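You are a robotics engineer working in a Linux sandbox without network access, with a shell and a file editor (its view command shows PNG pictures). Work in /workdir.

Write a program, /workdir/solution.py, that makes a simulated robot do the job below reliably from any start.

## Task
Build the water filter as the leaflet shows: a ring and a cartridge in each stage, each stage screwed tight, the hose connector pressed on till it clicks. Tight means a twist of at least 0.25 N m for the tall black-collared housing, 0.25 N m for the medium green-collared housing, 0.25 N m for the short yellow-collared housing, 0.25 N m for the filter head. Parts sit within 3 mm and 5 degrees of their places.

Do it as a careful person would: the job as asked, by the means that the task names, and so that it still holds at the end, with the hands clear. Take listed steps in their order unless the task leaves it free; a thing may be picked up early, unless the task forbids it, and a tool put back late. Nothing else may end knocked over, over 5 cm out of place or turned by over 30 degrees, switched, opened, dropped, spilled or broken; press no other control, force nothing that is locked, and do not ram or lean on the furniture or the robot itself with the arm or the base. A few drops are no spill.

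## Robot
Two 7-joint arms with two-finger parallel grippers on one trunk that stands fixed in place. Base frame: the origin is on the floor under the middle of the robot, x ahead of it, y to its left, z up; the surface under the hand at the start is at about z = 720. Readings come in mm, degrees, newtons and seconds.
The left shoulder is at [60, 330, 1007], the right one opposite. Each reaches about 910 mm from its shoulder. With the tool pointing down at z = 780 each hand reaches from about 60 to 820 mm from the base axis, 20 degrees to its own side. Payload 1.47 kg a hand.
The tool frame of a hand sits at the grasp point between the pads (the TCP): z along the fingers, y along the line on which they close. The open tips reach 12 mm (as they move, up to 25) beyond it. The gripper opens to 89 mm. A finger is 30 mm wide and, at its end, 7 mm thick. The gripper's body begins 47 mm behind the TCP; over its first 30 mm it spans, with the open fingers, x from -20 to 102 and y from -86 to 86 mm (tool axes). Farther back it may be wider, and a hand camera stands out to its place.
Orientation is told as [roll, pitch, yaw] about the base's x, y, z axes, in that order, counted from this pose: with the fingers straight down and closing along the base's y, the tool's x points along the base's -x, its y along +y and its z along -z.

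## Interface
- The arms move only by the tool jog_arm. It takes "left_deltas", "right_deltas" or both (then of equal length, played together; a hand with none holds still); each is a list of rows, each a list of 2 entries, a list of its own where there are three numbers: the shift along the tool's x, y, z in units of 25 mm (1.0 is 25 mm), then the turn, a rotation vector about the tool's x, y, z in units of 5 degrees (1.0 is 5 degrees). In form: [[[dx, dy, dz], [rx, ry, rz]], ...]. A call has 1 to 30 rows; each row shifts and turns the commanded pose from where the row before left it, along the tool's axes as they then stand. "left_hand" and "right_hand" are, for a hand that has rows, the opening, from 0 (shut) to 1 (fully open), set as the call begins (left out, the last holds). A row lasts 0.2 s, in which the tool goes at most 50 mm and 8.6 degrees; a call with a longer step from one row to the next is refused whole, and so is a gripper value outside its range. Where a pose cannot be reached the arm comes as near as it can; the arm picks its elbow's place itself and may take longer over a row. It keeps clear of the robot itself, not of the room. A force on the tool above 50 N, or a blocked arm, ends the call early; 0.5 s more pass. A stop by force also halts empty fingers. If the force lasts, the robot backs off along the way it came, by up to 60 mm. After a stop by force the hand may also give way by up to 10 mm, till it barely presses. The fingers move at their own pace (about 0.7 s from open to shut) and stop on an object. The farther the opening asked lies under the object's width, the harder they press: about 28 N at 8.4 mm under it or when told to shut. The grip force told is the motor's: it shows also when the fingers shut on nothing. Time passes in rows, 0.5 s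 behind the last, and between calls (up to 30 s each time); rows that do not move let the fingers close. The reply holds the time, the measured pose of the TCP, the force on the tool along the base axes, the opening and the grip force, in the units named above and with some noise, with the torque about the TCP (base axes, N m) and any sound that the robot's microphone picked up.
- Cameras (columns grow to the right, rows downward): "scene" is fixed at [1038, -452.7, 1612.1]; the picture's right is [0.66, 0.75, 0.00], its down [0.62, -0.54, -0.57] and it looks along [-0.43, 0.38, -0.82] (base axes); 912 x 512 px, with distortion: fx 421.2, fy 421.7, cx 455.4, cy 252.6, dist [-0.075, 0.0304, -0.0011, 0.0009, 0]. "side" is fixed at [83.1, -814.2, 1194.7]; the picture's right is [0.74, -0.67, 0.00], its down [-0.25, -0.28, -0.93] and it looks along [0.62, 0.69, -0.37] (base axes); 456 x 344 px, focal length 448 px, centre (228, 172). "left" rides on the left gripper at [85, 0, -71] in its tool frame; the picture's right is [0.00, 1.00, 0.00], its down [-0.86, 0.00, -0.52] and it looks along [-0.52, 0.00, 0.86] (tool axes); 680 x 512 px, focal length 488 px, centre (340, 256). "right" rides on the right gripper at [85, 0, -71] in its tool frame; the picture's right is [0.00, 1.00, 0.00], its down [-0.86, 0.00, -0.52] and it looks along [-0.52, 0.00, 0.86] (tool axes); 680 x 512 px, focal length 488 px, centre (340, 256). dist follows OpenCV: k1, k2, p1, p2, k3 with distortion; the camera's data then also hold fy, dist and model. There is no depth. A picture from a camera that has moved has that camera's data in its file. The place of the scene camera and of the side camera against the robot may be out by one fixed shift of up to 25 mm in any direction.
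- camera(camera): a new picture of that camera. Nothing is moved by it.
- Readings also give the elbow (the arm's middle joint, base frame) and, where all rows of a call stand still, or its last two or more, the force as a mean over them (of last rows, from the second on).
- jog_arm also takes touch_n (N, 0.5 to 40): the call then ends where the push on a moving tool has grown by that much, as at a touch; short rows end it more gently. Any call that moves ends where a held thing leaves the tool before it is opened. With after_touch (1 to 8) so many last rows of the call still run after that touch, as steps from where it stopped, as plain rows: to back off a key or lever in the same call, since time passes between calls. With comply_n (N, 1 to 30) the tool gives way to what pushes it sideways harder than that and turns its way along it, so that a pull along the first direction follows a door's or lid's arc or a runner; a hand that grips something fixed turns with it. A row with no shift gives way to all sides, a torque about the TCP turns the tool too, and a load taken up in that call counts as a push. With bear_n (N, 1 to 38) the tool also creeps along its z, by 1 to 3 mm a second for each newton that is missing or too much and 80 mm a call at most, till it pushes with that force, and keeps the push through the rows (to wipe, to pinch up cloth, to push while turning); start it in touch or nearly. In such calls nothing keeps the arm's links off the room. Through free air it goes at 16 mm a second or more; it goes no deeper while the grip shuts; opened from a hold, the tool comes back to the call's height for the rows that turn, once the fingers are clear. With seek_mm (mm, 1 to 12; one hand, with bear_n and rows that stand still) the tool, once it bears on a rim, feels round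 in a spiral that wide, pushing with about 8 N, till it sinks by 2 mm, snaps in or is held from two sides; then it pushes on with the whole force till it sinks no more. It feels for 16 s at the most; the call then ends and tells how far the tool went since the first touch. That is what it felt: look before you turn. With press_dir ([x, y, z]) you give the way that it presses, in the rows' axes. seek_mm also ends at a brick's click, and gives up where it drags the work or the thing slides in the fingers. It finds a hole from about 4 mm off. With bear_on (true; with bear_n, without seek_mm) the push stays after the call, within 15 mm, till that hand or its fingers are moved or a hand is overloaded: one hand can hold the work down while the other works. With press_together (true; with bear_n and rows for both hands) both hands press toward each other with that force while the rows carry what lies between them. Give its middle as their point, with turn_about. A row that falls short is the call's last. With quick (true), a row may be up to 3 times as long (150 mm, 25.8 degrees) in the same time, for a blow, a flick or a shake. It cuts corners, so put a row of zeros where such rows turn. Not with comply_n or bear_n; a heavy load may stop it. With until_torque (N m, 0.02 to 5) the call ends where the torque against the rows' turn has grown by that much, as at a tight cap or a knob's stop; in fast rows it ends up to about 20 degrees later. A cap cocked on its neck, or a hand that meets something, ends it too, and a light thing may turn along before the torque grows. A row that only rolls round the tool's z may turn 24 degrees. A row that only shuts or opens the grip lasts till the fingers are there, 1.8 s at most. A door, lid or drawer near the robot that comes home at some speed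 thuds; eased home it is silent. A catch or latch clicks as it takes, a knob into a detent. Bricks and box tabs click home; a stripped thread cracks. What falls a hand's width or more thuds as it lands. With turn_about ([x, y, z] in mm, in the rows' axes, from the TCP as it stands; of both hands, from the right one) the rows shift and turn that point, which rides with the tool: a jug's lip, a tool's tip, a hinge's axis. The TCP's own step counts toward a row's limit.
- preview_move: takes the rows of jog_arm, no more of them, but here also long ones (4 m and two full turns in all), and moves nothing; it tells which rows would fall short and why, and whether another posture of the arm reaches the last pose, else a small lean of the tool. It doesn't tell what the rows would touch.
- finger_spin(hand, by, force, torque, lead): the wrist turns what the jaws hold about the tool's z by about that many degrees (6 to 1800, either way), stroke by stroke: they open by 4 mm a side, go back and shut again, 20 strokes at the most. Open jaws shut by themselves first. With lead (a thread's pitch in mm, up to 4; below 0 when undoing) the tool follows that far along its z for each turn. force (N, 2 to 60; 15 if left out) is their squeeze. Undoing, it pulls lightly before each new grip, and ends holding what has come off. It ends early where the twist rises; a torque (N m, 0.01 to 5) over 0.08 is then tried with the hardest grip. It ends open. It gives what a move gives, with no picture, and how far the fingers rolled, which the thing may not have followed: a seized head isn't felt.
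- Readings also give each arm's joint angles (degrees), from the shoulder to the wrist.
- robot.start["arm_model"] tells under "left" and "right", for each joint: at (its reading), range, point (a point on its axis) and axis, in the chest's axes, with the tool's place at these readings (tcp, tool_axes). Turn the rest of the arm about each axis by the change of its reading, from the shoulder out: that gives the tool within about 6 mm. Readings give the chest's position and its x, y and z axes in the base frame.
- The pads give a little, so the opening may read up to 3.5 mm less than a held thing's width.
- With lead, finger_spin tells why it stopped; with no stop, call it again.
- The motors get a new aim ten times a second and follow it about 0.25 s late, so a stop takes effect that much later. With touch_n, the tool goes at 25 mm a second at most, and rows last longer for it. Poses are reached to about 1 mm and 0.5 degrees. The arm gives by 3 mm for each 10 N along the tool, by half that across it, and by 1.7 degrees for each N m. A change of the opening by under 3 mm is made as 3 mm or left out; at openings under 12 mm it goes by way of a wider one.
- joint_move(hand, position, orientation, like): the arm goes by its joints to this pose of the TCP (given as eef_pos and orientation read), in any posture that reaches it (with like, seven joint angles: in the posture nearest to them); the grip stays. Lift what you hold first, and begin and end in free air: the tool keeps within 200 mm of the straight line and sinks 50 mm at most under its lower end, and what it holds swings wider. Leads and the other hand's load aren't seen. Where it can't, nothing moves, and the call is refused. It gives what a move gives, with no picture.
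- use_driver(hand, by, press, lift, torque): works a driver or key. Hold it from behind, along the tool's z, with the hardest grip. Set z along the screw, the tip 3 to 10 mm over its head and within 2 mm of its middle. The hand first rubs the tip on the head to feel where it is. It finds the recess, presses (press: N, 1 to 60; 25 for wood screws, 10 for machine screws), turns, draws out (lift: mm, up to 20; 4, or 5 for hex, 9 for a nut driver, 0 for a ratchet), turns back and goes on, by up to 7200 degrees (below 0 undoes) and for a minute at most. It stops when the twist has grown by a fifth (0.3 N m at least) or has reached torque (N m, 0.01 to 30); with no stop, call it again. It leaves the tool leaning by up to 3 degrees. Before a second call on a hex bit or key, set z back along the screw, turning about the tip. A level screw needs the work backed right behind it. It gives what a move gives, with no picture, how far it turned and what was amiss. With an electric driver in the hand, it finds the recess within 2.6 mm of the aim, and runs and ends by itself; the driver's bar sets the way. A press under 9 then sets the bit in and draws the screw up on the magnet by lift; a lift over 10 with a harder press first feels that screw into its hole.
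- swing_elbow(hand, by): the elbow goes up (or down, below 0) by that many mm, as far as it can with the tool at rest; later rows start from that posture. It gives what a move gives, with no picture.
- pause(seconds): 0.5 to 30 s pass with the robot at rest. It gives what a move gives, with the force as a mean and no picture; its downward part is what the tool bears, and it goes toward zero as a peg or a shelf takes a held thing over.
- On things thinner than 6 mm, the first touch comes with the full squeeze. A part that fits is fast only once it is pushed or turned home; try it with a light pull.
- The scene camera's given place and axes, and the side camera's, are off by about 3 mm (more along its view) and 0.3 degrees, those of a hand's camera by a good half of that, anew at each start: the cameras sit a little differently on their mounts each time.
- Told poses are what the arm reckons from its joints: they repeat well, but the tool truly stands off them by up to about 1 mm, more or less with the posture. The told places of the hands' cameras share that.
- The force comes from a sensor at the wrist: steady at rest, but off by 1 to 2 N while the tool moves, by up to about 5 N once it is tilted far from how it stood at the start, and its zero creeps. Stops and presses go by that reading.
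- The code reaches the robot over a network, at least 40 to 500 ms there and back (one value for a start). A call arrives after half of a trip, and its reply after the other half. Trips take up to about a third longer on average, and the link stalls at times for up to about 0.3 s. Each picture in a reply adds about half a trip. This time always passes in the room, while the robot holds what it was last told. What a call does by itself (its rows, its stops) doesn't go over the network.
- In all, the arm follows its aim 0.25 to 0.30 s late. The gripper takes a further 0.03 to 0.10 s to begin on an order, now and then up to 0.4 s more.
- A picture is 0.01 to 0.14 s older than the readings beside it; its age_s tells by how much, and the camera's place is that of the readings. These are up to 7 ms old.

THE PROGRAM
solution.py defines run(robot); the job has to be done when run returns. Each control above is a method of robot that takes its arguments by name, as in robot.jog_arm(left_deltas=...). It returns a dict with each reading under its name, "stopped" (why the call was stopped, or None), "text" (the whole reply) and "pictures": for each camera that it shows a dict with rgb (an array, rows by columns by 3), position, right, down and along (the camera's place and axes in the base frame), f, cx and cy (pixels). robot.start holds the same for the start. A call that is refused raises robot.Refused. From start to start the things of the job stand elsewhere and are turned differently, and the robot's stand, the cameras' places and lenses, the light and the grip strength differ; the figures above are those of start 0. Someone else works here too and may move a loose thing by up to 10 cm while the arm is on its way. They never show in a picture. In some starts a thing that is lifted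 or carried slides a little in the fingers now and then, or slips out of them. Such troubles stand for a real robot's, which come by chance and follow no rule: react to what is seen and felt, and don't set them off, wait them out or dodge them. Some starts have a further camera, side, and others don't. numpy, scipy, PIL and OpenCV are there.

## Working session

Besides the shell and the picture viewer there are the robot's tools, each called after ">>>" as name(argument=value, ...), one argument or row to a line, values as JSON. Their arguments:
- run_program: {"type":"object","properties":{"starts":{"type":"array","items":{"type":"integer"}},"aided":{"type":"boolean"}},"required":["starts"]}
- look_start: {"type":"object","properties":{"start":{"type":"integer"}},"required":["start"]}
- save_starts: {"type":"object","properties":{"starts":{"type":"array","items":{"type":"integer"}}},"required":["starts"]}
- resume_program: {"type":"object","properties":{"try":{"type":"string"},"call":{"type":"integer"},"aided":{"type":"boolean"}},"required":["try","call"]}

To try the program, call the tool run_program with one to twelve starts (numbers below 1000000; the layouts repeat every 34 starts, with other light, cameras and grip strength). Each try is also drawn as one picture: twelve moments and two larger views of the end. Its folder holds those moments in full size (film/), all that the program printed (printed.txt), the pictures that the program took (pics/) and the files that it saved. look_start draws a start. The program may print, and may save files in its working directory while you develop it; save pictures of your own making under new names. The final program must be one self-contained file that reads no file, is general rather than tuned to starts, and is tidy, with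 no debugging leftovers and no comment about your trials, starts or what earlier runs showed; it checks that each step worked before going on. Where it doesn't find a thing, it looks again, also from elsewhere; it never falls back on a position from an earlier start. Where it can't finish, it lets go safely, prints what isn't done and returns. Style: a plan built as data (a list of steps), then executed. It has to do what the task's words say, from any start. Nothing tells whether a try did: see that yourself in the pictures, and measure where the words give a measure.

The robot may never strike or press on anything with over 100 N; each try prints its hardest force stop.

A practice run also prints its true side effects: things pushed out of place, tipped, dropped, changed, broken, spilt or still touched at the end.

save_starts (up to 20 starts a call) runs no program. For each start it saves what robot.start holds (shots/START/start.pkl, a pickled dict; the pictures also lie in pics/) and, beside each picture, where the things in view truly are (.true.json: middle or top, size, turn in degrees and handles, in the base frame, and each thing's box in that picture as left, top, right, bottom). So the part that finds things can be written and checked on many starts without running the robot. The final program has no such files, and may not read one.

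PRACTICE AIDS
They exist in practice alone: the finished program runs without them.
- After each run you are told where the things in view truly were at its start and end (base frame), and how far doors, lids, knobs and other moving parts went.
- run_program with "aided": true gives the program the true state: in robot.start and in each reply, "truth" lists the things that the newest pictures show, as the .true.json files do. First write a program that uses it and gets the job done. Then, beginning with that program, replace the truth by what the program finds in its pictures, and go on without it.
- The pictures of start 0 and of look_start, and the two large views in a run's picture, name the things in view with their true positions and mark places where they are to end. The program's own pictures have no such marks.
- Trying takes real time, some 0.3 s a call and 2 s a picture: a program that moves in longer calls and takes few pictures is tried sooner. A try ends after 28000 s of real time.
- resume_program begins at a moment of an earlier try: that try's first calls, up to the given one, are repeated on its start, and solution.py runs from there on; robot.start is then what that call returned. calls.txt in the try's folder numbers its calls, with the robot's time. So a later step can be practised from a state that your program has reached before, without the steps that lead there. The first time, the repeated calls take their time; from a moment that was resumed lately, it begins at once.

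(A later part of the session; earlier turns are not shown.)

```bash
cd /workdir && cat dev/c_vision.py
```

```text
# ------------------------------------------------------------------ vision

CAMERA_MOUNT = np.array([85.0, 0.0, -71.0])
# Ranges of hue, saturation and brightness, the last as a share of the picture's bright level.
COLOURS = {
    "white": ((-60, 300), (0.0, 0.3), (0.33, 9.0)),
    "plate": ((-60, 300), (0.0, 0.2), (0.33, 9.0)),
    "black": ((-60, 300), (0.0, 1.0), (0.0, 0.245)),
    "grey": ((-60, 300), (0.0, 0.33), (0.15, 0.8)),
    "steel": ((-60, 300), (0.0, 0.45), (0.22, 0.7)),
    "moss": ((42, 170), (0.05, 0.45), (0.16, 0.55)),
    "ochre": ((30, 58), (0.42, 1.0), (0.15, 0.8)),
    "yellow": ((35, 85), (0.55, 1.0), (0.15, 9.0)),
    "green": ((98, 170), (0.2, 1.0), (0.16, 0.8)),
    "blue": ((195, 245), (0.45, 1.0), (0.1, 9.0)),
    "orange": ((10, 32), (0.66, 1.0), (0.2, 9.0)),
    "red": ((-15, 11), (0.5, 1.0), (0.2, 9.0)),
}
FREE, UPRIGHT, LEVEL = np.ones(5), np.array([1.0, 1, 1, 0, 0]), np.array([1.0, 1, 0, 0, 0])
UNSHIFTED = np.zeros((1, 3))


def blur(image, sigma):
    return cv2.GaussianBlur(image, (0, 0), sigma)


def sample(image, pixels):
    return cv2.remap(image, np.asarray(pixels, np.float32), None, cv2.INTER_LINEAR)


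def doubled(normals):
    """Unit vectors at twice the angle, which are the same for opposite normals."""
    x, y = normals.T
    return np.stack([x * x - y * y, 2 * x * y], -1)


def thinned(items, count):
    return items[::int(np.ceil(len(items) / count))]


def finger_boxes(opening):
    """Boxes round the two fingers in the tool frame, each as its lowest and highest corner."""
    tip, inner = tip_reach(opening), opening / 2
    return [np.sort([[-width, side * inner, -50], [width, side * (inner + thickness), tip - back]], 0)
            for side in (-1, 1) for width, thickness, back in ((15, 8, 0), (16, 14, 20))]


class Picture:
    """A picture of a hand camera, with the hand's pose at that moment."""

    def __init__(self, data, pos, rot, opening, error):
        self.data, self.pos, self.rot, self.opening = data, pos, rot, opening
        self.middle = np.array([data["cx"], data["cy"]]) - 0.5
        self.masks = {}
        self.mount(error)

    def mount(self, error):
        """Places the camera, given how far it is shifted and turned on the hand."""
        self.eye = self.pos + self.rot @ (CAMERA_MOUNT + error[:3])
        axes = np.array([self.data[name] for name in ("right", "down", "along")])
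        self.axes = axes @ turn(self.rot @ error[3:], length(error[3:])).T

    @cached_property
    def edges(self):
        """How much of an edge each pixel is, whatever its contrast, as a doubled normal."""
        image = blur(np.sqrt(self.data["rgb"] + np.float32(6)), 0.8)
        gx, gy = cv2.Sobel(image, -1, 1, 0) / 8, cv2.Sobel(image, -1, 0, 1) / 8
        xx, yy, xy = (gx * gx).sum(2), (gy * gy).sum(2), (gx * gy).sum(2)
        size = np.sqrt(xx + yy) + 1e-4
        strength = 2 * np.tanh(size / (blur(size, 3) + 0.12) / 2)
        return np.dstack([xx - yy, 2 * xy]) * (strength / size ** 2)[..., None]

    @cached_property
    def soft_edges(self):
        return blur(self.edges, 1.6)

    @cached_property
    def hsv(self):
        image = blur(self.data["rgb"].astype(np.float32), 0.8)
        hsv = cv2.cvtColor(image / np.percentile(image[::8, ::8].max(2), 90), cv2.COLOR_RGB2HSV)
        hsv[..., 0] = (hsv[..., 0] + 60) % 360 - 60
        return hsv

    def mask(self, colour, lit, margin=0):
        """Where the picture has that colour, or has it within so many pixels.

        A side that is turned up to the light (lit) may be brighter.
        """
        if (colour, lit, margin) not in self.masks:
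            low, high = np.transpose(COLOURS[colour])
            mask = cv2.inRange(self.hsv, low, high * [1, 1, 1.7 if lit else 1]) // 255
            self.masks[colour, lit, margin] = cv2.dilate(mask, np.ones((2 * margin + 1,) * 2))
        return self.masks[colour, lit, margin]

    def project(self, points):
        rays = (points - self.eye) @ self.axes.T
        return self.middle + self.data["f"] * rays[..., :2] / np.maximum(rays[..., 2:], 1)

    def read(self, image, points, shifts):
        """The image's values at the points, for each shift of them."""
        rays = (np.float32(self.axes @ (points - self.eye).T)[:, None]
                + np.float32(self.axes @ shifts.T)[..., None])
        columns, rows = rays[:2] * (self.data["f"] / rays[2]) + np.float32(self.middle)[:, None, None]
        return cv2.remap(image, columns, rows, cv2.INTER_NEAREST)

    def frames(self, points, margin=0.985):
        return (np.abs(self.project(points) / self.middle - 1) < margin).all(-1)

    def visible(self, part, local, others=()):
        """Which of a part's own points are in the frame with nothing known in front of them."""
        points = part.outside(local)
        shown = self.frames(points) & ~part.shape.hides(local, part.inside(self.eye))
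        for other in others:
            shown &= ~other.shape.hides(other.inside(points), other.inside(self.eye))
        start, eye = (points - self.pos) @ self.rot, (self.eye - self.pos) @ self.rot
        for box in finger_boxes(self.opening):
            ends = (box[:, None] - start) / (eye - start + 1e-6)
            shown &= np.maximum(ends.min(0).max(1), 0) > ends.max(0).min(1)
        return shown

    def outline(self, part, others=()):
        """Evenly spread visible edge points of a part, and the edges' normals in the picture."""
        local, directions = part.shape.outline(part.inside(self.eye))
        shown = self.visible(part, local, others)
        points, directions = part.outside(local[shown]), directions[shown] @ part.frame.T
        pixels = self.project(points)
        along = self.project(points + directions) - pixels
        kept = np.sort(np.unique(pixels // 3 @ [1, 1000], return_index=True)[1])
        return points[kept], unit(along[kept])[:, ::-1] * [1, -1]


class EdgeFit:
    """A part's edges in some pictures, and how well they fit as the part is nudged.

    A nudge is a shift along x, y and z, and a lean about the part's two cross axes.
    """

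    STEP = 0.5

    def __init__(self, part, pictures, reach, others):
        self.part, self.pivot = part, part.at(0.7 * part.shape.height)
        self.lean = 2 / np.hypot(part.shape.height, part.shape.radius)
        self.scale = max(p.data["f"] / length(part.centre - p.eye) for p in pictures)
        count = int((1.5 * reach * self.scale + 3) / self.STEP)
        self.offsets = np.arange(-count, count + 1) * self.STEP
        slopes, profiles = [np.zeros((0, 5))], [np.zeros((0, len(self.offsets)), np.float32)]
        for picture in pictures:
            points, normals = picture.outline(part, others)
            if len(points) < 10:
                continue
            pixels = picture.project(points)
            leans = [np.cross(axis, points - self.pivot) * self.lean for axis in part.frame.T[:2]]
            slopes.append(np.column_stack([((picture.project(points + move) - pixels) * normals).sum(1)
                                           for move in (*np.eye(3), *leans)]))
            edges = sample(picture.edges, pixels[:, None] + self.offsets[:, None] * normals[:, None])
            profiles.append(np.float32((edges * doubled(normals)[:, None]).sum(2)))
        self.slopes, self.profiles = np.vstack(slopes), np.vstack(profiles)

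    def strengths(self, nudges, sigma=0.01):
        profiles = cv2.GaussianBlur(self.profiles, (0, 1), sigma / self.STEP)
        places = (nudges @ self.slopes.T - self.offsets[0]) / self.STEP + 0.5
        places = np.clip(places.astype(int), 0, len(self.offsets) - 1)
        return profiles[np.arange(len(profiles)), places].sum(1) / (len(profiles) + 40)

    def climb(self, nudge, freedom):
        """The nearest best nudge: each point is drawn to the edge beside it."""
        pulls, slopes = np.maximum(self.profiles, 0) ** 3, self.slopes * freedom
        for _ in range(6):
            gaps = self.offsets - (self.slopes @ nudge)[:, None]
            weights = pulls * np.exp(-0.5 * (gaps / 1.3) ** 2)
            stiffness = (slopes.T * weights.sum(1)) @ slopes + 2 * np.eye(5)
            nudge = nudge + 1.5 * np.linalg.solve(stiffness, slopes.T @ (weights * gaps).sum(1))
        return nudge

    def best(self, freedom, reach):
        nudge, random = np.zeros(5), np.random.default_rng(0)
        while reach > 0.4:
            trials = nudge + np.vstack([np.zeros(5), random.normal(size=(400, 5)) * freedom * reach / 2])
            nudge = trials[self.strengths(trials, 0.2 * reach * self.scale).argmax()]
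            reach /= 2
        nudge = self.climb(nudge, freedom)
        lean = np.degrees(self.part.frame[:, :2] @ nudge[3:] * self.lean)
        rot = turn(lean, length(lean))
        return Part(self.part.shape, self.pivot + nudge[:3] + rot @ (self.part.base - self.pivot),
                    rot @ self.part.axis, float(self.strengths(nudge[None])[0]))


def colour_match(part, pictures, shifts=UNSHIFTED):
    """For each shift of the part, how well its colours agree with the pictures: 0.2 to 1."""
    points, normals, colours = part.shape.skin
    hits = {colour: [np.tile([0, 1], (len(shifts), 1))] for colour in COLOURS.keys() & set(colours)}
    for picture in pictures:
        facing = (unit(part.inside(picture.eye) - points) * normals).sum(1) > 0.3
        shown = facing & picture.visible(part, points)
        for colour in hits.keys() & set(colours[shown]):
            chosen = part.outside(thinned(points[shown & (colours == colour)], 20))
            hits[colour].append(picture.read(picture.mask(colour, part.lying), chosen, shifts))
    shares = np.array([np.hstack(hit).mean(1) for hit in hits.values()])
    return 0.2 + 0.4 * (shares.min(0) + shares.mean(0))


def edge_match(part, pictures, shifts):
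    """For each shift of the part, roughly how well its edges agree with the pictures."""
    total, count = np.zeros(len(shifts)), 40
    for picture in pictures:
        points, normals = picture.outline(part)
        if len(points) > 20:
            chosen = thinned(np.arange(len(points)), 90)
            edges = picture.read(picture.soft_edges, points[chosen], shifts).reshape(len(shifts), -1)
            total += edges @ np.float32(doubled(normals[chosen]).ravel()) * len(points) / len(chosen)
            count += len(points)
    return total / count


def align(part, pictures, freedom=FREE, reach=4.0, others=()):
    """The part, moved by up to about reach till its edges lie on those in the pictures."""
    for span in (reach, reach / 2, 0.4):
        edges = EdgeFit(part, pictures, span, others)
        if not len(edges.slopes):
            return replace(part, score=0.0)
        part = edges.best(freedom, span)
    return part


def fit(part, pictures, freedom=FREE, reach=4.0):
    """The aligned part, scored by its colours as well."""
    part = align(part, pictures, freedom, reach)
    return replace(part, score=part.score * float(colour_match(part, pictures)[0]))


def sweep(stances, pictures, area, count):
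    """The likeliest places in an area for a part that rests in one of the stances."""
    step, tile, shape = 3.0, 24, stances[0].shape
    grid = np.stack(np.meshgrid(*(np.arange(*ends, step) for ends in area), [0], indexing="ij"), -1)[:, :, 0]
    scores = np.zeros((len(stances), *grid.shape[:2]))
    for i, j in product(range(0, grid.shape[0], tile), range(0, grid.shape[1], tile)):
        window = np.s_[i:i + tile, j:j + tile]
        middle = grid[window].mean((0, 1))
        shifts, centre = (grid[window] - middle).reshape(-1, 3), middle + stances[0].centre
        views = [p for p in pictures if p.frames(centre, 1.1)]
        if not any(p.read(p.mask(shape.colour, stances[0].lying, 24), centre[None], shifts).any() for p in views):
            continue
        for stance, score in zip(stances, scores):
            part = replace(stance, base=stance.base + middle)
            match = edge_match(part, views, shifts) * colour_match(part, views, shifts)
            score[window] = match.reshape(score[window].shape)
    best = scores.max(0)
    peaks = np.argwhere((best == maximum_filter(best, 5)) & (best > 0.08))
    for i, j in peaks[np.argsort(-best[tuple(peaks.T)])[:count]]:
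        stance = stances[scores[:, i, j].argmax()]
        yield replace(stance, base=stance.base + grid[i, j], score=best[i, j])


def resting_tilts(shape):
    """The tilts at which a toppled shape comes to rest by itself."""
    if shape in CARTRIDGES:
        return (90,)
    return {FOOT: (), RING: (), HEAD: (90, 132, 180)}.get(shape, (90, 180))


def stances(shape, toppled):
    """The ways in which a shape may rest: upright, or toppled. A ring may lean on something."""
    rises = {FOOT: [0], RING: [3, 10, 17]}.get(shape, [5])
    axes = [UP]
    if toppled and shape is RING:
        axes = [turn(heading(yaw), tilt) @ UP for tilt, yaw in product((30, 55, 80), range(0, 360, 30))]
    elif toppled:
        yaws = range(180 if shape in CARTRIDGES else 0, 360, 18)
        axes = [turn(heading(yaw), tilt) @ UP for tilt in resting_tilts(shape)
                for yaw in (yaws if tilt < 180 else [0])]
    return [resting(shape, axis, TABLE + rise) for axis, rise in product(axes, rises)]


def doubted(part, mirages):
    """The part, scored lower if it leans oddly, or if it was looked for there and was not there."""
    odd = min(abs(part.tilt - tilt) for tilt in (0, *resting_tilts(part.shape))) > 15
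    misses = sum(other.shape is part.shape and length(other.centre - part.centre) < 25 for other in mirages)
    return replace(part, score=part.score * 0.75 ** odd * 0.7 ** misses)


def leanings(part):
    """The part, and the part leaning well over to each side."""
    axes = [turn(heading(yaw), 22) @ part.axis for yaw in range(0, 360, 60)]
    return [part] + [Part(part.shape, part.top - axis * part.shape.height, axis) for axis in axes]


def likeliest(parts):
    return max(parts, key=lambda part: part.score)


def assign(shapes, guesses):
    """The best choice among the guesses of one part for each shape, each at its own place."""
    places = []
    for part in sorted(guesses, key=lambda part: -part.score):
        place = next((place for place in places if length(part.centre - place[0].centre) < 24), None)
        if place is None:
            places.append([part])
        else:
            place.append(part)
    options = [[next((part for part in place if part.shape is shape), None) for place in places]
               for shape in shapes]
    scores = [[part.score if part else 0 for part in row] for row in options]
    return [options[i][j] for i, j in zip(*linear_sum_assignment(scores, maximize=True)) if options[i][j]]


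def identify(shapes, pictures, area, taken=(), mirages=()):
    """The parts of the given shapes that the pictures show in an area, away from those taken."""
    guesses, found = [], []
    for toppled in (False, True):
        sure = [part.shape for part in found if part.score > 0.5]
        for shape in dict.fromkeys(shapes):
            kin = next((family for family in (HOUSINGS, CARTRIDGES) if shape in family), [shape])
            if any(sure.count(other) < shapes.count(other) for other in kin) and stances(shape, toppled):
                count = 6 + 2 * shapes.count(shape) + sum(other.shape is shape for other in taken)
                fits = [fit(guess, pictures, FREE, 6.0)
                        for guess in sweep(stances(shape, toppled), pictures, area, count)]
                fits = [part for part in fits if all(other.gap(part.centre[None]) > 6 * (other.shape is not FOOT)
                                                     for other in taken)]
                fits.sort(key=lambda part: -part.score)
                fits += [likeliest(fit(guess, pictures) for guess in leanings(part))
                         for part in fits[:2] if part.tilt > 5]
                guesses += [doubted(part, mirages) for part in fits]
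        found = assign(shapes, [part for part in guesses if part.score > 0.22 and -14 < part.lowest - TABLE < 28])
    return found


def mount_error(foot, pictures):
    """How a camera sits on its hand, from pictures of the standing foot taken from many sides."""
    error, spread = np.zeros(6), np.array([1.8] * 3 + [0.3] * 3 + [50] * 2)
    for reach in (5.0, 1.5):
        rows, misses = [np.diag(1 / spread)], [-np.r_[error, 0, 0] / spread]
        for picture in pictures:
            seen = align(align(foot, [picture], LEVEL, reach), [picture], UPRIGHT, 1.0)
            ray = seen.top - picture.eye
            weight = (np.eye(3) - 0.85 * np.outer(unit(ray), unit(ray))) / 0.15 * (seen.score > 0.35)
            turns = np.cross(picture.rot.T, ray).T * np.radians(1)
            rows.append(weight @ np.hstack([picture.rot, turns, -np.eye(3)[:, :2]]))
            misses.append(weight @ (foot.top - seen.top))
        rows, misses = np.vstack(rows), np.concatenate(misses)
        change = np.linalg.lstsq(rows, misses, rcond=None)[0]
        error, foot = error + change[:6], replace(foot, base=foot.base + [*change[6:], 0])
        for picture in pictures:
            picture.mount(error)
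    if np.abs(rows @ change - misses).max() > 6 or sum(row.any() for row in rows[8::3]) < 4:
        raise Trouble("the pictures of the foot do not agree")
    return error
```

```bash
cd /workdir && cat dev/e_room.py
```

```text
# ------------------------------------------------------- room and planning

FOOT_BULK = Shape("foot", ((0, 14, 0, 96), (14, 48, 0, 64), (48, 52, 0, 27.5), (52, 65, 0, 21.2)))
RAILS = Shape("rails", ((-8, 0, 0, 42),))
RING_OFFSET = 22.8
BOARD_TOP, RIM_TOP = TABLE + 10, TABLE + 17.5
BACKDROP = np.radians(36)


def bulk(part):
    """The part with all that sticks out of it."""
    return replace(part, shape=FOOT_BULK) if part.shape is FOOT else part


def clearance(points, parts):
    """How far the points stay from the parts, up to 50."""
    low, high = points.min(0) - 130, points.max(0) + 130
    return min([part.gap(points) for part in parts
                if (low < part.base).all() and (part.base < high).all()] + [50.0])


def box_points(low, high, spacing):
    counts = np.ceil(np.subtract(high, low) / spacing).astype(int) + 1
    indices = np.indices(counts).reshape(3, -1).T
    indices = indices[((indices == 0) | (indices == counts - 1)).any(1)]
    return low + indices / (counts - 1) * np.subtract(high, low)


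@lru_cache
def hand_points(opening):
    """Points on the fingers, and points on the rest of the hand, in the tool frame."""
    span = max(opening / 2 + 42, 62)
    fingers = [box_points(low, high, 8) for low, high in finger_boxes(opening)]
    rest = [box_points([-20, -span, -110], [20, span, -47], 14),
            box_points([20, -55, -110], [102, 55, -47], 14),
            box_points([-48, -60, -290], [48, 60, -110], 24)]
    for side in (-1, 1):
        corners = [[-18, side * (opening / 2 + 8), -47], [18, side * (opening / 2 + 30), -20]]
        rest.append(box_points(*np.sort(corners, 0), 12))
    return np.vstack(fingers), np.vstack(rest)


@dataclass(frozen=True, eq=False)
class Grasp:
    """A pose of the tool, the width of what it holds there, and how wide it opens for that.

    A part held from above can be fitted. Else it is stood up first, or laid where that can be done.
    """

    pos: np.ndarray
    rot: np.ndarray
    width: float
    opening: float
    from_above: bool = False
    cost: float = 0.0
    lays: bool = False

    def landing_axis(self, part):
        """The axis with which the part is set down."""
        if not self.lays:
            return UP
        return unit(at_height(part.axis if part.tilt < 135 else -self.rot[:, 2], 0))

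    def likeness(self, pos, rot):
        """How nearly another pose puts the fingers at the same places: 0 to 1."""
        apart = (length(pos - self.pos) + 20 * length(rot[:, 2] - self.rot[:, 2])
                 + self.opening / 2 * length(np.cross(rot[:, 1], self.rot[:, 1])))
        return max(1 - apart / 25, 0)


class Room:
    """What stands on the table, and where that leaves room for the hands.

    The strip in front of the parts is bare. Beside and behind them unknown things may stand.
    """

    def __init__(self, parts):
        self.loose, self.stack, self.misses, self.mirages = list(parts), [], [], []
        self.rails = [Part(RAILS, part.base) for part in parts if part.shape is RING]
        centres = np.array([part.centre for part in parts if part.shape is not CONNECTOR])
        self.front = min(part.centre[0] for part in parts) - 55
        self.sides = centres[:, 1].min() - 90, centres[:, 1].max() + 90
        self.back = max(self.depth(part) for part in parts)
        self.outposts = [part.centre[:2] for part in parts if part.shape is CONNECTOR]

    @staticmethod
    def depth(part):
        """Where the foot of a board would be that leans back and just touches the part."""
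        x, _, z = part.outside(bulk(part).shape.hull).T
        return (x - (z - TABLE) * np.tan(BACKDROP)).max()

    @property
    def skyline(self):
        """The height of the tallest loose part."""
        return max([part.outside(part.shape.hull)[:, 2].max() for part in self.loose] + [RIM_TOP])

    def others(self, part):
        return [other for other in self.loose + self.stack if other is not part]

    def update(self, old, new):
        self.loose = [part for part in self.loose if part is not old] + ([new] if new else [])

    def widen(self, part):
        """Notes that nothing unknown stands where this part surely is."""
        self.back = max(self.back, self.depth(part))
        if not self.sides[0] + 70 < part.centre[1] < self.sides[1] - 70:
            self.outposts.append(part.centre[:2])

    def gap(self, points, skip=None):
        """How far the points stay from the known things and all that may stick out of them."""
        return clearance(points, map(bulk, self.others(skip) + self.rails))

    def margin(self, points):
        """How far the points stay from where unknown things may stand."""
        x, y, z = points.T
        aside = np.min([np.maximum(self.sides[0] - y, y - self.sides[1])]
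                       + [np.hypot(x - u, y - v) - 90 for u, v in self.outposts], axis=0)
        beyond = np.maximum(x - self.back, aside)
        return np.maximum((z - TABLE) * np.sin(BACKDROP) - beyond * np.cos(BACKDROP), z - TABLE - 220).min()

    def headroom(self, points, top=RIM_TOP):
        """How far the points stay above the table, and above the board and the tray."""
        return (points[:, 2] - np.where(points[:, 0] < self.front, TABLE, top)).min()

    def risk(self, pos, rot, opening, part):
        """A cost for having the open hand round a part in this pose; infinite if it would hit."""
        fingers, rest = (points @ rot.T + pos for points in hand_points(round(opening)))
        floor, height = fingers[:, 2].min() - part.lowest, self.headroom(rest)
        if floor < (-1 if part.shape is RING else 2) or height < 6:
            return np.inf
        tips = fingers + 6 * UP if part.shape is RING else fingers
        near, wide = self.gap(tips, part), min(self.gap(rest, part), bulk(part).gap(rest))
        margins = self.margin(fingers), self.margin(rest)
        if wide < 4 or min(margins) < -25 or near < 1 and clearance(tips, self.others(part)) < 1:
            return np.inf
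        lacks = (6 - near if near >= 1 else 12, 15 - wide, 15 - height, 1 - margins[0], 2 - margins[1],
                 min(2 - self.headroom(fingers), 3), -self.headroom(fingers, BOARD_TOP))
        return (float(np.maximum(lacks, 0) @ (0.3, 0.1, 0.1, 0.4, 0.25, 0.3, 0.25))
                + sum(2.5 * miss.likeness(pos, rot) for miss in self.misses))

    def spots(self, arm, near):
        """Bare places in front, the nearest to a point first."""
        xs = np.arange(self.front - 45, max(self.front - 130, 360), -35)
        ys = np.arange(self.sides[0] + 90, self.sides[1] - 70, 30)
        spots = [np.array([x, y, TABLE]) for x, y in product(xs, ys)]
        spots = [spot for spot in spots if self.gap(circle(30, 8, 12) + spot) > 25
                 and 330 < length(at_height(arm.chain.shoulder, TABLE) - spot) < 600]
        return sorted(spots, key=lambda spot: length(spot - near))


def strain(arm, pos, rot):
    """A cost for the arm's posture at a pose; infinite out of reach, or close to the resting arm."""
    apart = length((pos - WRIST_TO_TCP * rot[:, 2] - arm.rest * [1, -1, 1])[:2])
    joints = arm.chain.posture(pos + 12 * heading(arm.outward(pos)), rot)
    if joints is None or abs(joints[6]) > 160 or apart < 220:
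        return np.inf
    _, _, _, elbow, forearm, wrist, roll = joints
    return (abs(forearm) / 150 + max(abs(wrist - 70) - 35, 0) / 40 + max(20 - wrist, 0) / 8
            + max(elbow - 145, 0) / 10 + abs(roll + 120 * arm.chain.roll_sign) / 400 + max(300 - apart, 0) / 50)


def top_grasps(part):
    """Grasps along the part's axis."""
    height, width = part.shape.hold
    axis = part.axis if part.tilt > 8 else UP
    pos = part.at(height) + axis * tip_reach(width)
    for yaw, slack in product(range(0, 360, 10) if part.tilt < 40 else (), (16, 9)):
        yield Grasp(pos, swing(UP, axis) @ downward(yaw), width, width + slack, True, (16 - slack) / 14)


def wall_grasps(ring):
    """Grasps of a ring's wall. A leaning one is taken where it is highest, or with the hand leaning too."""
    width, leaning = RING.hold[1], ring.tilt > 4
    axis = ring.axis * np.sign(ring.axis[2]) if leaning else UP
    tilt, downhill = angle(axis, UP), heading(bearing(axis))
    leans = [0] * (tilt < 30) + [min(tilt, 50)] * leaning
    for lean, yaw, side in product(leans, range(0, 360, 10), (1, -1)):
        rot = turn(np.cross(UP, downhill), lean) @ downward(yaw)
        outward = unit(side * rot[:, 1] - side * (rot[:, 1] @ axis) * axis)
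        depth = 2 + 10 * abs(rot[:, 0] @ axis)
        pos = ring.centre + RING_OFFSET * outward + (depth - tip_reach(width)) * rot[:, 2]
        cost = 1.5 if lean else 3 * leaning * (1 + outward @ downhill)
        if cost < 2:
            yield Grasp(pos, rot, width, width + 9, True, cost)


def side_grasps(part, rot):
    """Grasps with the given tool axes that close across the part, or on its two ends."""
    shape = part.shape
    if abs(rot[:, 1] @ part.axis) > 0.9:
        for x, depth in product((0, -8, 8), (3, 7)):
            pos = part.centre - rot @ [x, 0, tip_reach(shape.height) - depth]
            yield Grasp(pos, rot, shape.height, shape.height + 11, cost=1.5 - depth / 14)
        return
    heights = np.arange(0.5, shape.height)
    radii = np.array([max((r for low, high, _, r in shape.sizes if low < z < high), default=0) for z in heights])
    for radius in {round(r) for r in radii if 10 < r < 30}:
        zone = np.abs(radii - radius) < 1.1
        width = 2 * radii[zone].max()
        closed = hand_points(round(width + 2))[0]
        for height, x, depth in product(np.percentile(heights[zone], (20, 50, 80)), (0, -9, 9), (3.5, 8)):
            pos = part.at(height) - rot @ [x, 0, tip_reach(width) - depth]
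            sideways, _, deep = ((part.at(heights[:, None]) - pos) @ rot).T
            between = (np.abs(sideways) < 15) & (deep < tip_reach(width))
            touching = heights[zone & (np.abs(sideways) < 14) & (deep < tip_reach(width) - 2)]
            if (len(touching) >= 6 and radii[between].max() <= width / 2
                    and bulk(part).gap(closed @ rot.T + pos) > 0):
                lever = abs(touching.mean() - 0.5 * shape.height) * np.sin(np.radians(part.tilt))
                cost = max(16 - len(touching), 0) / 8 + (8 - depth) / 10 + lever / 30
                yield Grasp(pos, rot, width, width + 12, cost=cost)


def side_axes(part):
    """Tool axes from which the part might be taken other than along its axis."""
    approaches = [-UP] + [turn(heading(yaw), lean) @ -UP
                          for lean, yaw in product((10, 20, 30, 40, 55), range(0, 360, 15))]
    if part.lying:
        approaches += [turn(np.cross(UP, part.axis), -lean) @ -part.axis for lean in (30, 35, 40, 50, 55, 60, 90)]
    for z in approaches:
        if 8 < angle(z, part.axis) < 172:
            pairs = [(unit(np.cross(part.axis, z)), z)]
            if part.shape.height < 52 and abs(z @ part.axis) < 0.1:
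                pairs.append((part.axis, unit(z - (z @ part.axis) * part.axis)))
            for (y, along), sign in product(pairs, (1, -1)):
                yield np.column_stack([np.cross(sign * y, along), sign * y, along])


def turned(part, grasp):
    """The held part and the tool's pose when the part is set down at the origin."""
    axis = grasp.landing_axis(part)
    held, rot = part.seen_from(grasp.pos, grasp.rot), swing(part.axis, axis) @ grasp.rot
    goal = resting(part.shape, axis, TABLE)
    goal = replace(goal, base=at_height(goal.base, TABLE)) if part.shape is FOOT else goal
    return goal, goal.base - rot @ held.base, rot


def landing_risk(part, grasp):
    """A cost for how near the hand comes to the table when it sets the part down."""
    _, pos, rot = turned(part, grasp)
    fingers, rest = ((points @ rot[2]).min() + pos[2] - TABLE for points in hand_points(round(grasp.opening)))
    if fingers < 1.5 or rest < 8:
        return np.inf
    return max(18 - rest, 0) / 8 + (part.shape in CARTRIDGES and fingers < SOCKET + 2)


def best_top_grasp(room, arm, part):
    options = [replace(grasp, cost=grasp.cost + room.risk(grasp.pos, grasp.rot, grasp.opening, part))
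               for grasp in (wall_grasps if part.shape is RING else top_grasps)(part)]
    best = None
    for grasp in sorted(options, key=lambda grasp: grasp.cost):
        if grasp.cost < (best.cost if best else np.inf):
            cost = (grasp.cost + strain(arm, grasp.pos - 40 * grasp.rot[:, 2], grasp.rot)
                    + length(rotvec(arm.rot.T @ grasp.rot)) / 200)
            if cost < (best.cost if best else np.inf):
                best = replace(grasp, cost=cost)
    return best


def best_side_grasp(room, arm, part, lays):
    """The best grasp after which the part can be stood up, or laid down."""
    best, limit = None, 12.0
    options = [(angle(rot[:, 2], -UP) / 25 + length(rotvec(arm.rot.T @ rot)) / 300, rot) for rot in side_axes(part)]
    for cost, rot in sorted(options, key=lambda option: option[0]):
        landing = turned(part, Grasp(part.centre, rot, 0, 0, lays=lays))[2]
        if cost > limit or angle(landing[:, 2], -UP) > 62:
            continue
        cost += strain(arm, part.centre - 25 * rot[:, 2], rot)
        for grasp in side_grasps(part, rot) if cost < limit else ():
            grasp = replace(grasp, lays=lays)
            total = cost + grasp.cost + landing_risk(part, grasp)
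            if total < limit:
                total += room.risk(grasp.pos, rot, grasp.opening, part)
            if total < limit:
                best, limit = replace(grasp, cost=total), total
    return best


def uprighting_cost(room, arm, part):
    """A cost for taking a lying part from its top's side, to stand it up."""
    y = unit(np.cross(UP, part.axis))
    rot = turn(y, 30) @ downward(bearing(-part.axis))
    risk = room.risk(part.centre - 22 * rot[:, 2], rot, 2 * part.shape.radius + 12, part)
    return min(risk + strain(arm, part.centre - 110 * rot[:, 2], rot), 20)


def landings(room, arm, part, grasp, spots):
    """Ways to set the grasped part down, best first: the part there, and the tool's pose."""
    goal, pos, rot = turned(part, grasp)
    options = []
    for (rank, spot), yaw in product(enumerate(spots), range(-180, 180, 20)):
        spin, shift = turn(UP, yaw), at_height(spot, 0)
        placed, pose = goal.moved(shift, spin), (shift + spin @ pos, spin @ rot)
        cost = rank / 12 + abs(yaw) / 300 + room.risk(*pose, grasp.opening, placed)
        if cost < np.inf:
            cost += strain(arm, *pose) + (uprighting_cost(room, arm, placed) if grasp.lays else 0)
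            options.append((cost, placed, *pose))
    return [option[1:] for option in sorted(options, key=lambda option: option[0]) if option[0] < np.inf]


def choose_grasp(room, arm, part):
    """The grasp that leads soonest to having the part in the hand from above, or None."""
    grasp = best_top_grasp(room, arm, part)
    if grasp or part.shape is RING:
        return grasp
    grasp = best_side_grasp(room, arm, part, False) if part.tilt < 135 else None
    if part.tilt < 45 or grasp and (grasp.cost < 5.5 or part.centre[0] < room.front):
        return grasp
    return best_side_grasp(room, arm, part, True) or grasp
```

```bash
cd /workdir && cat dev/f_hands.py
```

```text
# ------------------------------------------------- looking, taking, leaving

PARTS_AREA, WHOLE_TABLE = ((470, 900), (-440, 500)), ((260, 950), (-560, 600))
SURVEY_HEIGHT = 1070.0
CONFIRMED, ALIGNED = 0.4, 0.42


def around(point, reach):
    return tuple((middle - reach, middle + reach) for middle in point[:2])


def centred(held):
    """A part in the tool frame, as the closing fingers square it up between them."""
    return replace(held, base=held.base * [1, 0, 1], axis=unit(held.axis * [1, 0, 1]))


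class Worker:
    """Finds the parts, takes them up and sets them down, with one arm at a time."""

    def __init__(self, robot):
        self.link = Link(robot)
        self.arms = Arm(self.link, "left"), Arm(self.link, "right")
        self.room = self.grasp = self.held = None
        self.surveys = 0

    # ---- moving about

    def park(self):
        """Takes the arm to its side, and brings its elbow back up if that has wandered."""
        arm = self.arm
        pose = arm.rest, arm.facing(arm.rest)
        try:
            self.travel(*pose, 8.0)
        except Trouble:
            arm.shift(at_height(arm.pos, max(arm.pos[2], SURVEY_HEIGHT)), arm.rot)
            arm.repose(*pose)
        log("  park", arm.read("joint angles") - arm.chain.posture(*pose))  # DBG
        if np.abs(arm.read("joint angles") - arm.chain.posture(*pose)).max() > 20:
            arm.repose(*pose)

    def use(self, arm):
        """Goes on with this arm, after taking the other one out of its way."""
        if arm is not self.arm:
            self.park()
            self.arm = arm

    def raised(self, pos, rot, floor):
        """The lowest place over pos where the hand and its load are clear of things and of the floor."""
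        cloud = np.vstack(hand_points(round(self.arm.opening)))[::2]
        if self.held:
            cloud = np.vstack([cloud, self.held.outside(bulk(self.held).shape.hull)])
        cloud = cloud @ rot.T + pos
        rise = max(floor + 10 - cloud[:, 2].min(), 0)
        while self.room.gap(cloud + rise * UP) < 12 or self.room.margin(cloud + rise * UP) < 0:
            rise += 6
        return pos + rise * UP

    def travel(self, pos, rot, within=3.0, opening=None, floor=None):
        """Goes to a pose, rising over whatever stands on the way and no higher."""
        arm = self.arm
        poses = [arm.aim] + [(arm.within_reach(*pose), pose[1]) for pose in arm.line(pos, rot, 30.0, 8.0)]
        heights, rows = np.array([place[2] for place, _ in poses]), np.arange(len(poses))
        for row in rows[1:-1] if self.room else ():
            clear = self.raised(*poses[row], floor or self.room.skyline)[2]
            if clear > poses[row][0][2]:
                heights = np.maximum(heights, clear - 20 * np.maximum(abs(rows - row) - 2, 0))

        def climb(place, axes, height):
            steps = int(np.ceil((height - place[2]) / 25))
            return [(at_height(place, z), axes) for z in np.linspace(place[2], height, max(steps, 0) + 1)]

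        over = [(at_height(place, height), axes) for (place, axes), height in zip(poses, heights)]
        path = climb(*poses[0], heights[0])[1:] + over[1:] + climb(pos, rot, heights[-1])[:0:-1]
        arm.follow([(arm.within_reach(*pose), pose[1]) for pose in path] + [(pos, rot)], opening)
        arm.reach(pos, rot, within)

    # ---- looking

    def picture(self):
        arm = self.arm
        reply = self.link.robot.camera(camera=arm.side)
        note(reply, arm)  # DBG
        return Picture(reply["pictures"][arm.side], arm.pos, arm.rot, arm.opening, arm.camera_error)

    def view(self, pos, rot, opening=None):
        """A picture from a pose, or from as near to it as is free and in reach."""
        for _ in range(2):
            pos = self.raised(self.arm.within_reach(pos, rot), rot, self.room.skyline)
        self.travel(pos, rot, 8.0, opening)
        return self.picture()

    def views(self, pos, rot, opening=None):
        """Two pictures of what the fingers would reach in a pose: from aside, then from behind."""
        aside = min((pos + rot @ [0, y, -95] for y in (55, -55)),
                    key=lambda place: length(place - self.arm.chain.shoulder))
        return [self.view(aside, rot, opening), self.view(pos - 70 * rot[:, 2], rot)]

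    def survey(self, pictures=()):
        """Looks over the table for all parts that are not built in; each time from other places."""
        rows = ((500.0, 340.0), (590.0, 400.0))[self.surveys % 2] if self.surveys else (540.0,)
        pictures, shapes, room = list(pictures), list(KIT), self.room
        for arm in sorted(self.arms, key=lambda arm: arm is not self.arm):
            self.use(arm)
            for x, y in product(rows, (0.0, 150.0, 300.0)):
                pos = np.array([x, 30 + arm.sign * (70 + y), SURVEY_HEIGHT])
                self.travel(pos, arm.facing(pos, 20 * arm.sign), 8.0, FULL_OPENING)
                pictures.append(self.picture())
        self.surveys += 1
        if room:
            checked = [fit(part, pictures, FREE, 3.0) for part in room.loose]
            room.loose = [part for part in checked if doubted(part, room.mirages).score > CONFIRMED]
            known = room.stack + room.loose
            for part in known:
                if part.shape in shapes:
                    shapes.remove(part.shape)
            parts = identify(shapes, pictures, WHOLE_TABLE, known, room.mirages)
            room.loose += parts
        else:
            parts = identify(shapes, pictures, PARTS_AREA)
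            if len(parts) <= len(shapes) / 2:
                raise Trouble("the parts are not to be seen")
            self.room = Room(parts)
        log("survey", len(parts), "of", len(shapes), *[brief(p) for p in parts if room or p.score < 0.5 or p.tilt > 10 or off(p) > 5])  # DBG

    def find(self, shape):
        """The nearest loose part of a shape."""
        if not self.room or all(part.shape is not shape for part in self.room.loose):
            self.survey()
        parts = [part for part in self.room.loose if part.shape is shape]
        if not parts:
            raise Trouble(f"the {shape.name} is not to be seen")
        return min(parts, key=lambda part: length(part.centre[:2]))

    def recognise(self, part, pictures, known_as=None):
        """A part as all the pictures show it near its supposed place, or None."""
        others = [other for other in self.room.others(known_as or part)
                  if length(other.centre - part.centre) < 130]
        seen = align(part, pictures, FREE, 6.0, others)
        if seen.score < 0.72:
            seen = likeliest([seen] + [align(guess, pictures, FREE, 10.0, others) for guess in leanings(part)])
        scores = [align(seen, [picture], LEVEL, 0.8, others).score for picture in pictures]
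        log("  seen", brief(seen), "%.2f %.2f" % tuple(scores), "moved %.1f" % length(seen.centre - part.centre))  # DBG
        return seen if seen.score > ALIGNED + 0.08 and min(scores) > ALIGNED else None

    def search(self, part):
        """Looks round the place where a part was supposed to be, then over the whole table."""
        room, pictures = self.room, []
        for y in (-50, 50):
            pos = at_height(part.centre, TABLE + 240) + turn(UP, self.arm.outward(part.centre)) @ [-65, y, 0]
            pictures.append(self.view(pos, self.arm.facing(pos, -35), FULL_OPENING))
        found = identify([part.shape], pictures, WHOLE_TABLE, room.others(part), room.mirages)
        log("  search", *[brief(p) for p in found])  # DBG
        if found and found[0].score > CONFIRMED:
            room.update(part, found[0])
            if length((found[0].centre - part.centre)[:2]) < 100:
                room.widen(found[0])
        else:
            room.update(part, None)
            self.survey(pictures)

    # ---- taking

    @property
    def holding(self):
        return self.held is not None and self.arm.opening > self.grasp.width - 5

    def plan_grasp(self, part):
        """Goes on with an arm that can take the part and returns its grasp; else with the nearer one."""
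        arms = sorted(self.arms, key=lambda arm: length(part.centre - arm.chain.shoulder))
        for arm in arms:
            if grasp := choose_grasp(self.room, arm, part):
                self.use(arm)
                return grasp
        self.use(arms[0])
        return None

    @contextmanager
    def trying(self, grasp):
        """If what follows goes wrong, poses like that of this grasp are avoided from then on."""
        try:
            yield
        except Trouble:
            self.room.misses.append(grasp)
            raise

    def locate(self, shape):
        """Finds a part and looks at it from near by. Returns it and the way to take it, or None for that."""
        supposed = self.find(shape)
        if grasp := self.plan_grasp(supposed):
            with self.trying(grasp):
                part = self.recognise(supposed, self.views(grasp.pos, grasp.rot, grasp.opening))
            if part:
                self.room.update(supposed, part)
                self.room.widen(part)
                return part, choose_grasp(self.room, self.arm, part)
            self.room.mirages.append(supposed)
        self.search(supposed)
        return supposed, None

    def approach(self, part, grasp):
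        """Brings the open fingers just short of a part. Returns whether it is still there."""
        arm, along = self.arm, grasp.rot[:, 2]
        log("  grasp", self.arm.side, "top" if grasp.from_above else "side", "cost %.1f lean %.0f w %.0f" % (grasp.cost, angle(grasp.rot[:, 2], -UP), grasp.width), "lays" * grasp.lays)  # DBG
        self.travel(self.raised(grasp.pos - 60 * along, grasp.rot, TABLE), grasp.rot, opening=grasp.opening)
        if arm.shift(grasp.pos - 28 * along, step=5.0, touch=6.0):
            raise Trouble(f"the hand met something over the {part.shape.name}")
        arm.reach(grasp.pos - 28 * along, grasp.rot, 0.5)
        last = align(part, [self.picture()], LEVEL, 3.0, self.room.others(part))
        log("  last", brief(last), "moved %.1f" % length(last.centre - part.centre))  # DBG
        if last.score > ALIGNED and length(last.centre - part.centre) < 2.5:
            return True
        arm.shift(grasp.pos - 70 * along)
        return False

    def straddle(self, part, grasp):
        """Takes the open fingers down round a part, narrowing them if one lands on a rim beside it."""
        arm, along = self.arm, grasp.rot[:, 2]
        goal = grasp.pos + (2.0 if 4 < part.tilt else 0.5) * along * (part.shape is RING)
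        if not arm.shift(goal - 5 * along, step=3.0, touch=4.0):
            arm.shift(goal, step=1.0, touch=3.0)
        if 2.0 < (grasp.pos - arm.pos) @ along < 8.0 and part.shape is not RING:
            log("  narrowing, short %.1f" % ((grasp.pos - arm.pos) @ along))  # DBG
            arm.shift(arm.aim[0] - 2 * along, opening=grasp.width + 4)
            arm.shift(goal, grasp.rot, step=1.0, touch=3.0)
        if (grasp.pos - arm.pos) @ along > 2.5:
            log("  short %.1f" % ((grasp.pos - arm.pos) @ along))  # DBG
            raise Trouble(f"the fingers met something on their way to the {part.shape.name}")

    def pinch(self, part, grasp):
        """Closes the fingers on a part."""
        arm = self.arm
        arm.grip(grasp.width - 10)
        log("  grip w %.1f of %.1f short %.1f" % (arm.opening, grasp.width, (grasp.pos - arm.pos) @ grasp.rot[:, 2]), arm.force)  # DBG
        if not -4.5 < arm.opening - grasp.width < 3.0:
            arm.grip(grasp.opening)
            raise Trouble(f"the fingers did not close on the {part.shape.name}")
        held = part.seen_from(arm.pos, arm.rot)
        if part.shape is RING and held.axis[2] > 0:
            held = replace(held, base=held.top, axis=-held.axis)
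        elif part.shape is not RING and abs(held.axis[1]) < 0.5:
            held = centred(held)
        self.grasp, self.held = grasp, held
        self.room.update(part, None)

    def take(self, shape):
        """Picks a part up."""
        for _ in range(4):
            part, grasp = self.locate(shape)
            with self.trying(grasp):
                if grasp and self.approach(part, grasp):
                    self.straddle(part, grasp)
                    self.pinch(part, grasp)
                    break
        else:
            raise Trouble(f"the fingers can't be brought to the {shape.name}")
        self.arm.shift(self.arm.aim[0] + 28 * UP, step=7.0)
        self.check_hold(self.picture())

    def check_hold(self, picture):
        """Notes how the part sits in the fingers, where it may have slid or swung."""
        shape = self.held.shape
        if not self.holding:
            raise Trouble(f"the {shape.name} has slipped out of the fingers")
        expected = self.held.moved(picture.pos, picture.rot)
        seen = align(expected, [picture], FREE, 3.0)
        if seen.score < 0.62:
            pads = UP * (tip_reach(self.grasp.width) - 2 if shape is RING else 16)
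            guesses = [self.held.moved(pads - turn([0, 1, 0], lean) @ pads, turn([0, 1, 0], lean))
                       for lean in (0, -12, 12, -25, 25)]
            if shape is RING:
                squared = swing(self.held.axis, -UP)
                guesses.append(self.held.moved(pads - squared @ pads, squared))
            fits = [align(guess.moved(picture.pos - slide * UP, picture.rot), [picture], FREE, 5.0)
                    for guess, slide in product(guesses, (0, 6))]
            seen = likeliest([seen] + fits)
        log("  hold", brief(seen), "exp", brief(expected), "d", picture.rot.T @ (seen.centre - expected.centre), "ang %.1f" % angle(seen.axis, expected.axis))  # DBG
        if seen.score < ALIGNED:
            raise Trouble(f"the {shape.name} is not to be seen in the fingers")
        self.held = seen.seen_from(picture.pos, picture.rot)

    def fetch(self, shape):
        """Takes a part from above, after standing it up in front if it can't be taken so where it is."""
        for _ in range(10):
            if not self.holding:
                self.take(shape)
            elif self.grasp.from_above:
                return
            else:
                self.set_down()
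        raise Trouble(f"the {shape.name} could not be stood up")

    # ---- leaving

    def pose_for(self, goal, rot):
        """The tool's pose, with axes near rot, that puts the held part at the goal."""
        axis = rot @ self.held.axis
        if goal.shape is not RING or angle(axis, goal.axis) > 6:
            rot = swing(axis, goal.axis) @ rot
        return goal.base - rot @ self.held.base, rot

    def height_over(self, goal):
        """How far the held part is above the goal."""
        if not self.holding:
            raise Trouble(f"the {goal.shape.name} has slipped out of the fingers")
        return self.held.moved(self.arm.pos, self.arm.rot).centre[2] - goal.centre[2]

    def lower(self, goal, rot, beyond, slow=12.0):
        """Lowers the held part, slowly at the end, till it touches or is beyond the goal."""
        arm = self.arm
        pos, rot = self.pose_for(goal, rot)
        if not arm.shift(pos + slow * UP, rot, step=4.0, touch=4.0):
            arm.reach(pos + slow * UP, rot, 0.3)
            arm.shift(pos - beyond * UP, rot, step=1.5, touch=5.0)
        log("  lower", arm.pos - pos, "F", arm.force)  # DBG

    def let_go(self):
        """Opens the fingers and draws them back. The part counts as loose. Returns it."""
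        arm = self.arm
        part, self.held = self.held.moved(arm.pos, arm.rot), None
        self.room.update(None, part)
        arm.grip(self.grasp.opening)
        arm.shift(arm.aim[0] - 45 * arm.rot[:, 2], step=12.0)
        return part

    def set_down(self, spots=None):
        """Sets the held part down on the table, on one of the spots or in front."""
        arm, room = self.arm, self.room
        part = self.held.moved(arm.pos, arm.rot)
        grasp = replace(self.grasp, pos=arm.pos, rot=arm.rot)
        options = landings(room, arm, part, grasp, spots or room.spots(arm, part.centre)[:24])
        if not options:
            raise Trouble(f"there is no place to set the {part.shape.name} down")
        goal, pos, rot = next((option for option in options[:30] if
                               arm.can_follow(arm.line(option[1] + 70 * UP, option[2], 40.0, 12.0))), options[0])
        log("  set down at", goal.centre, goal.axis, "lean %.0f" % angle(rot[:, 2], -UP))  # DBG
        with self.trying(replace(grasp, pos=pos, rot=rot)):
            self.travel(pos + 26 * UP, rot, floor=RIM_TOP if part.shape is FOOT else None)
            self.check_hold(self.picture())
            self.lower(goal, rot, 14.0)
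            if self.height_over(goal) > 6:
                raise Trouble(f"something is in the way of the {part.shape.name}")
        return self.let_go()
```

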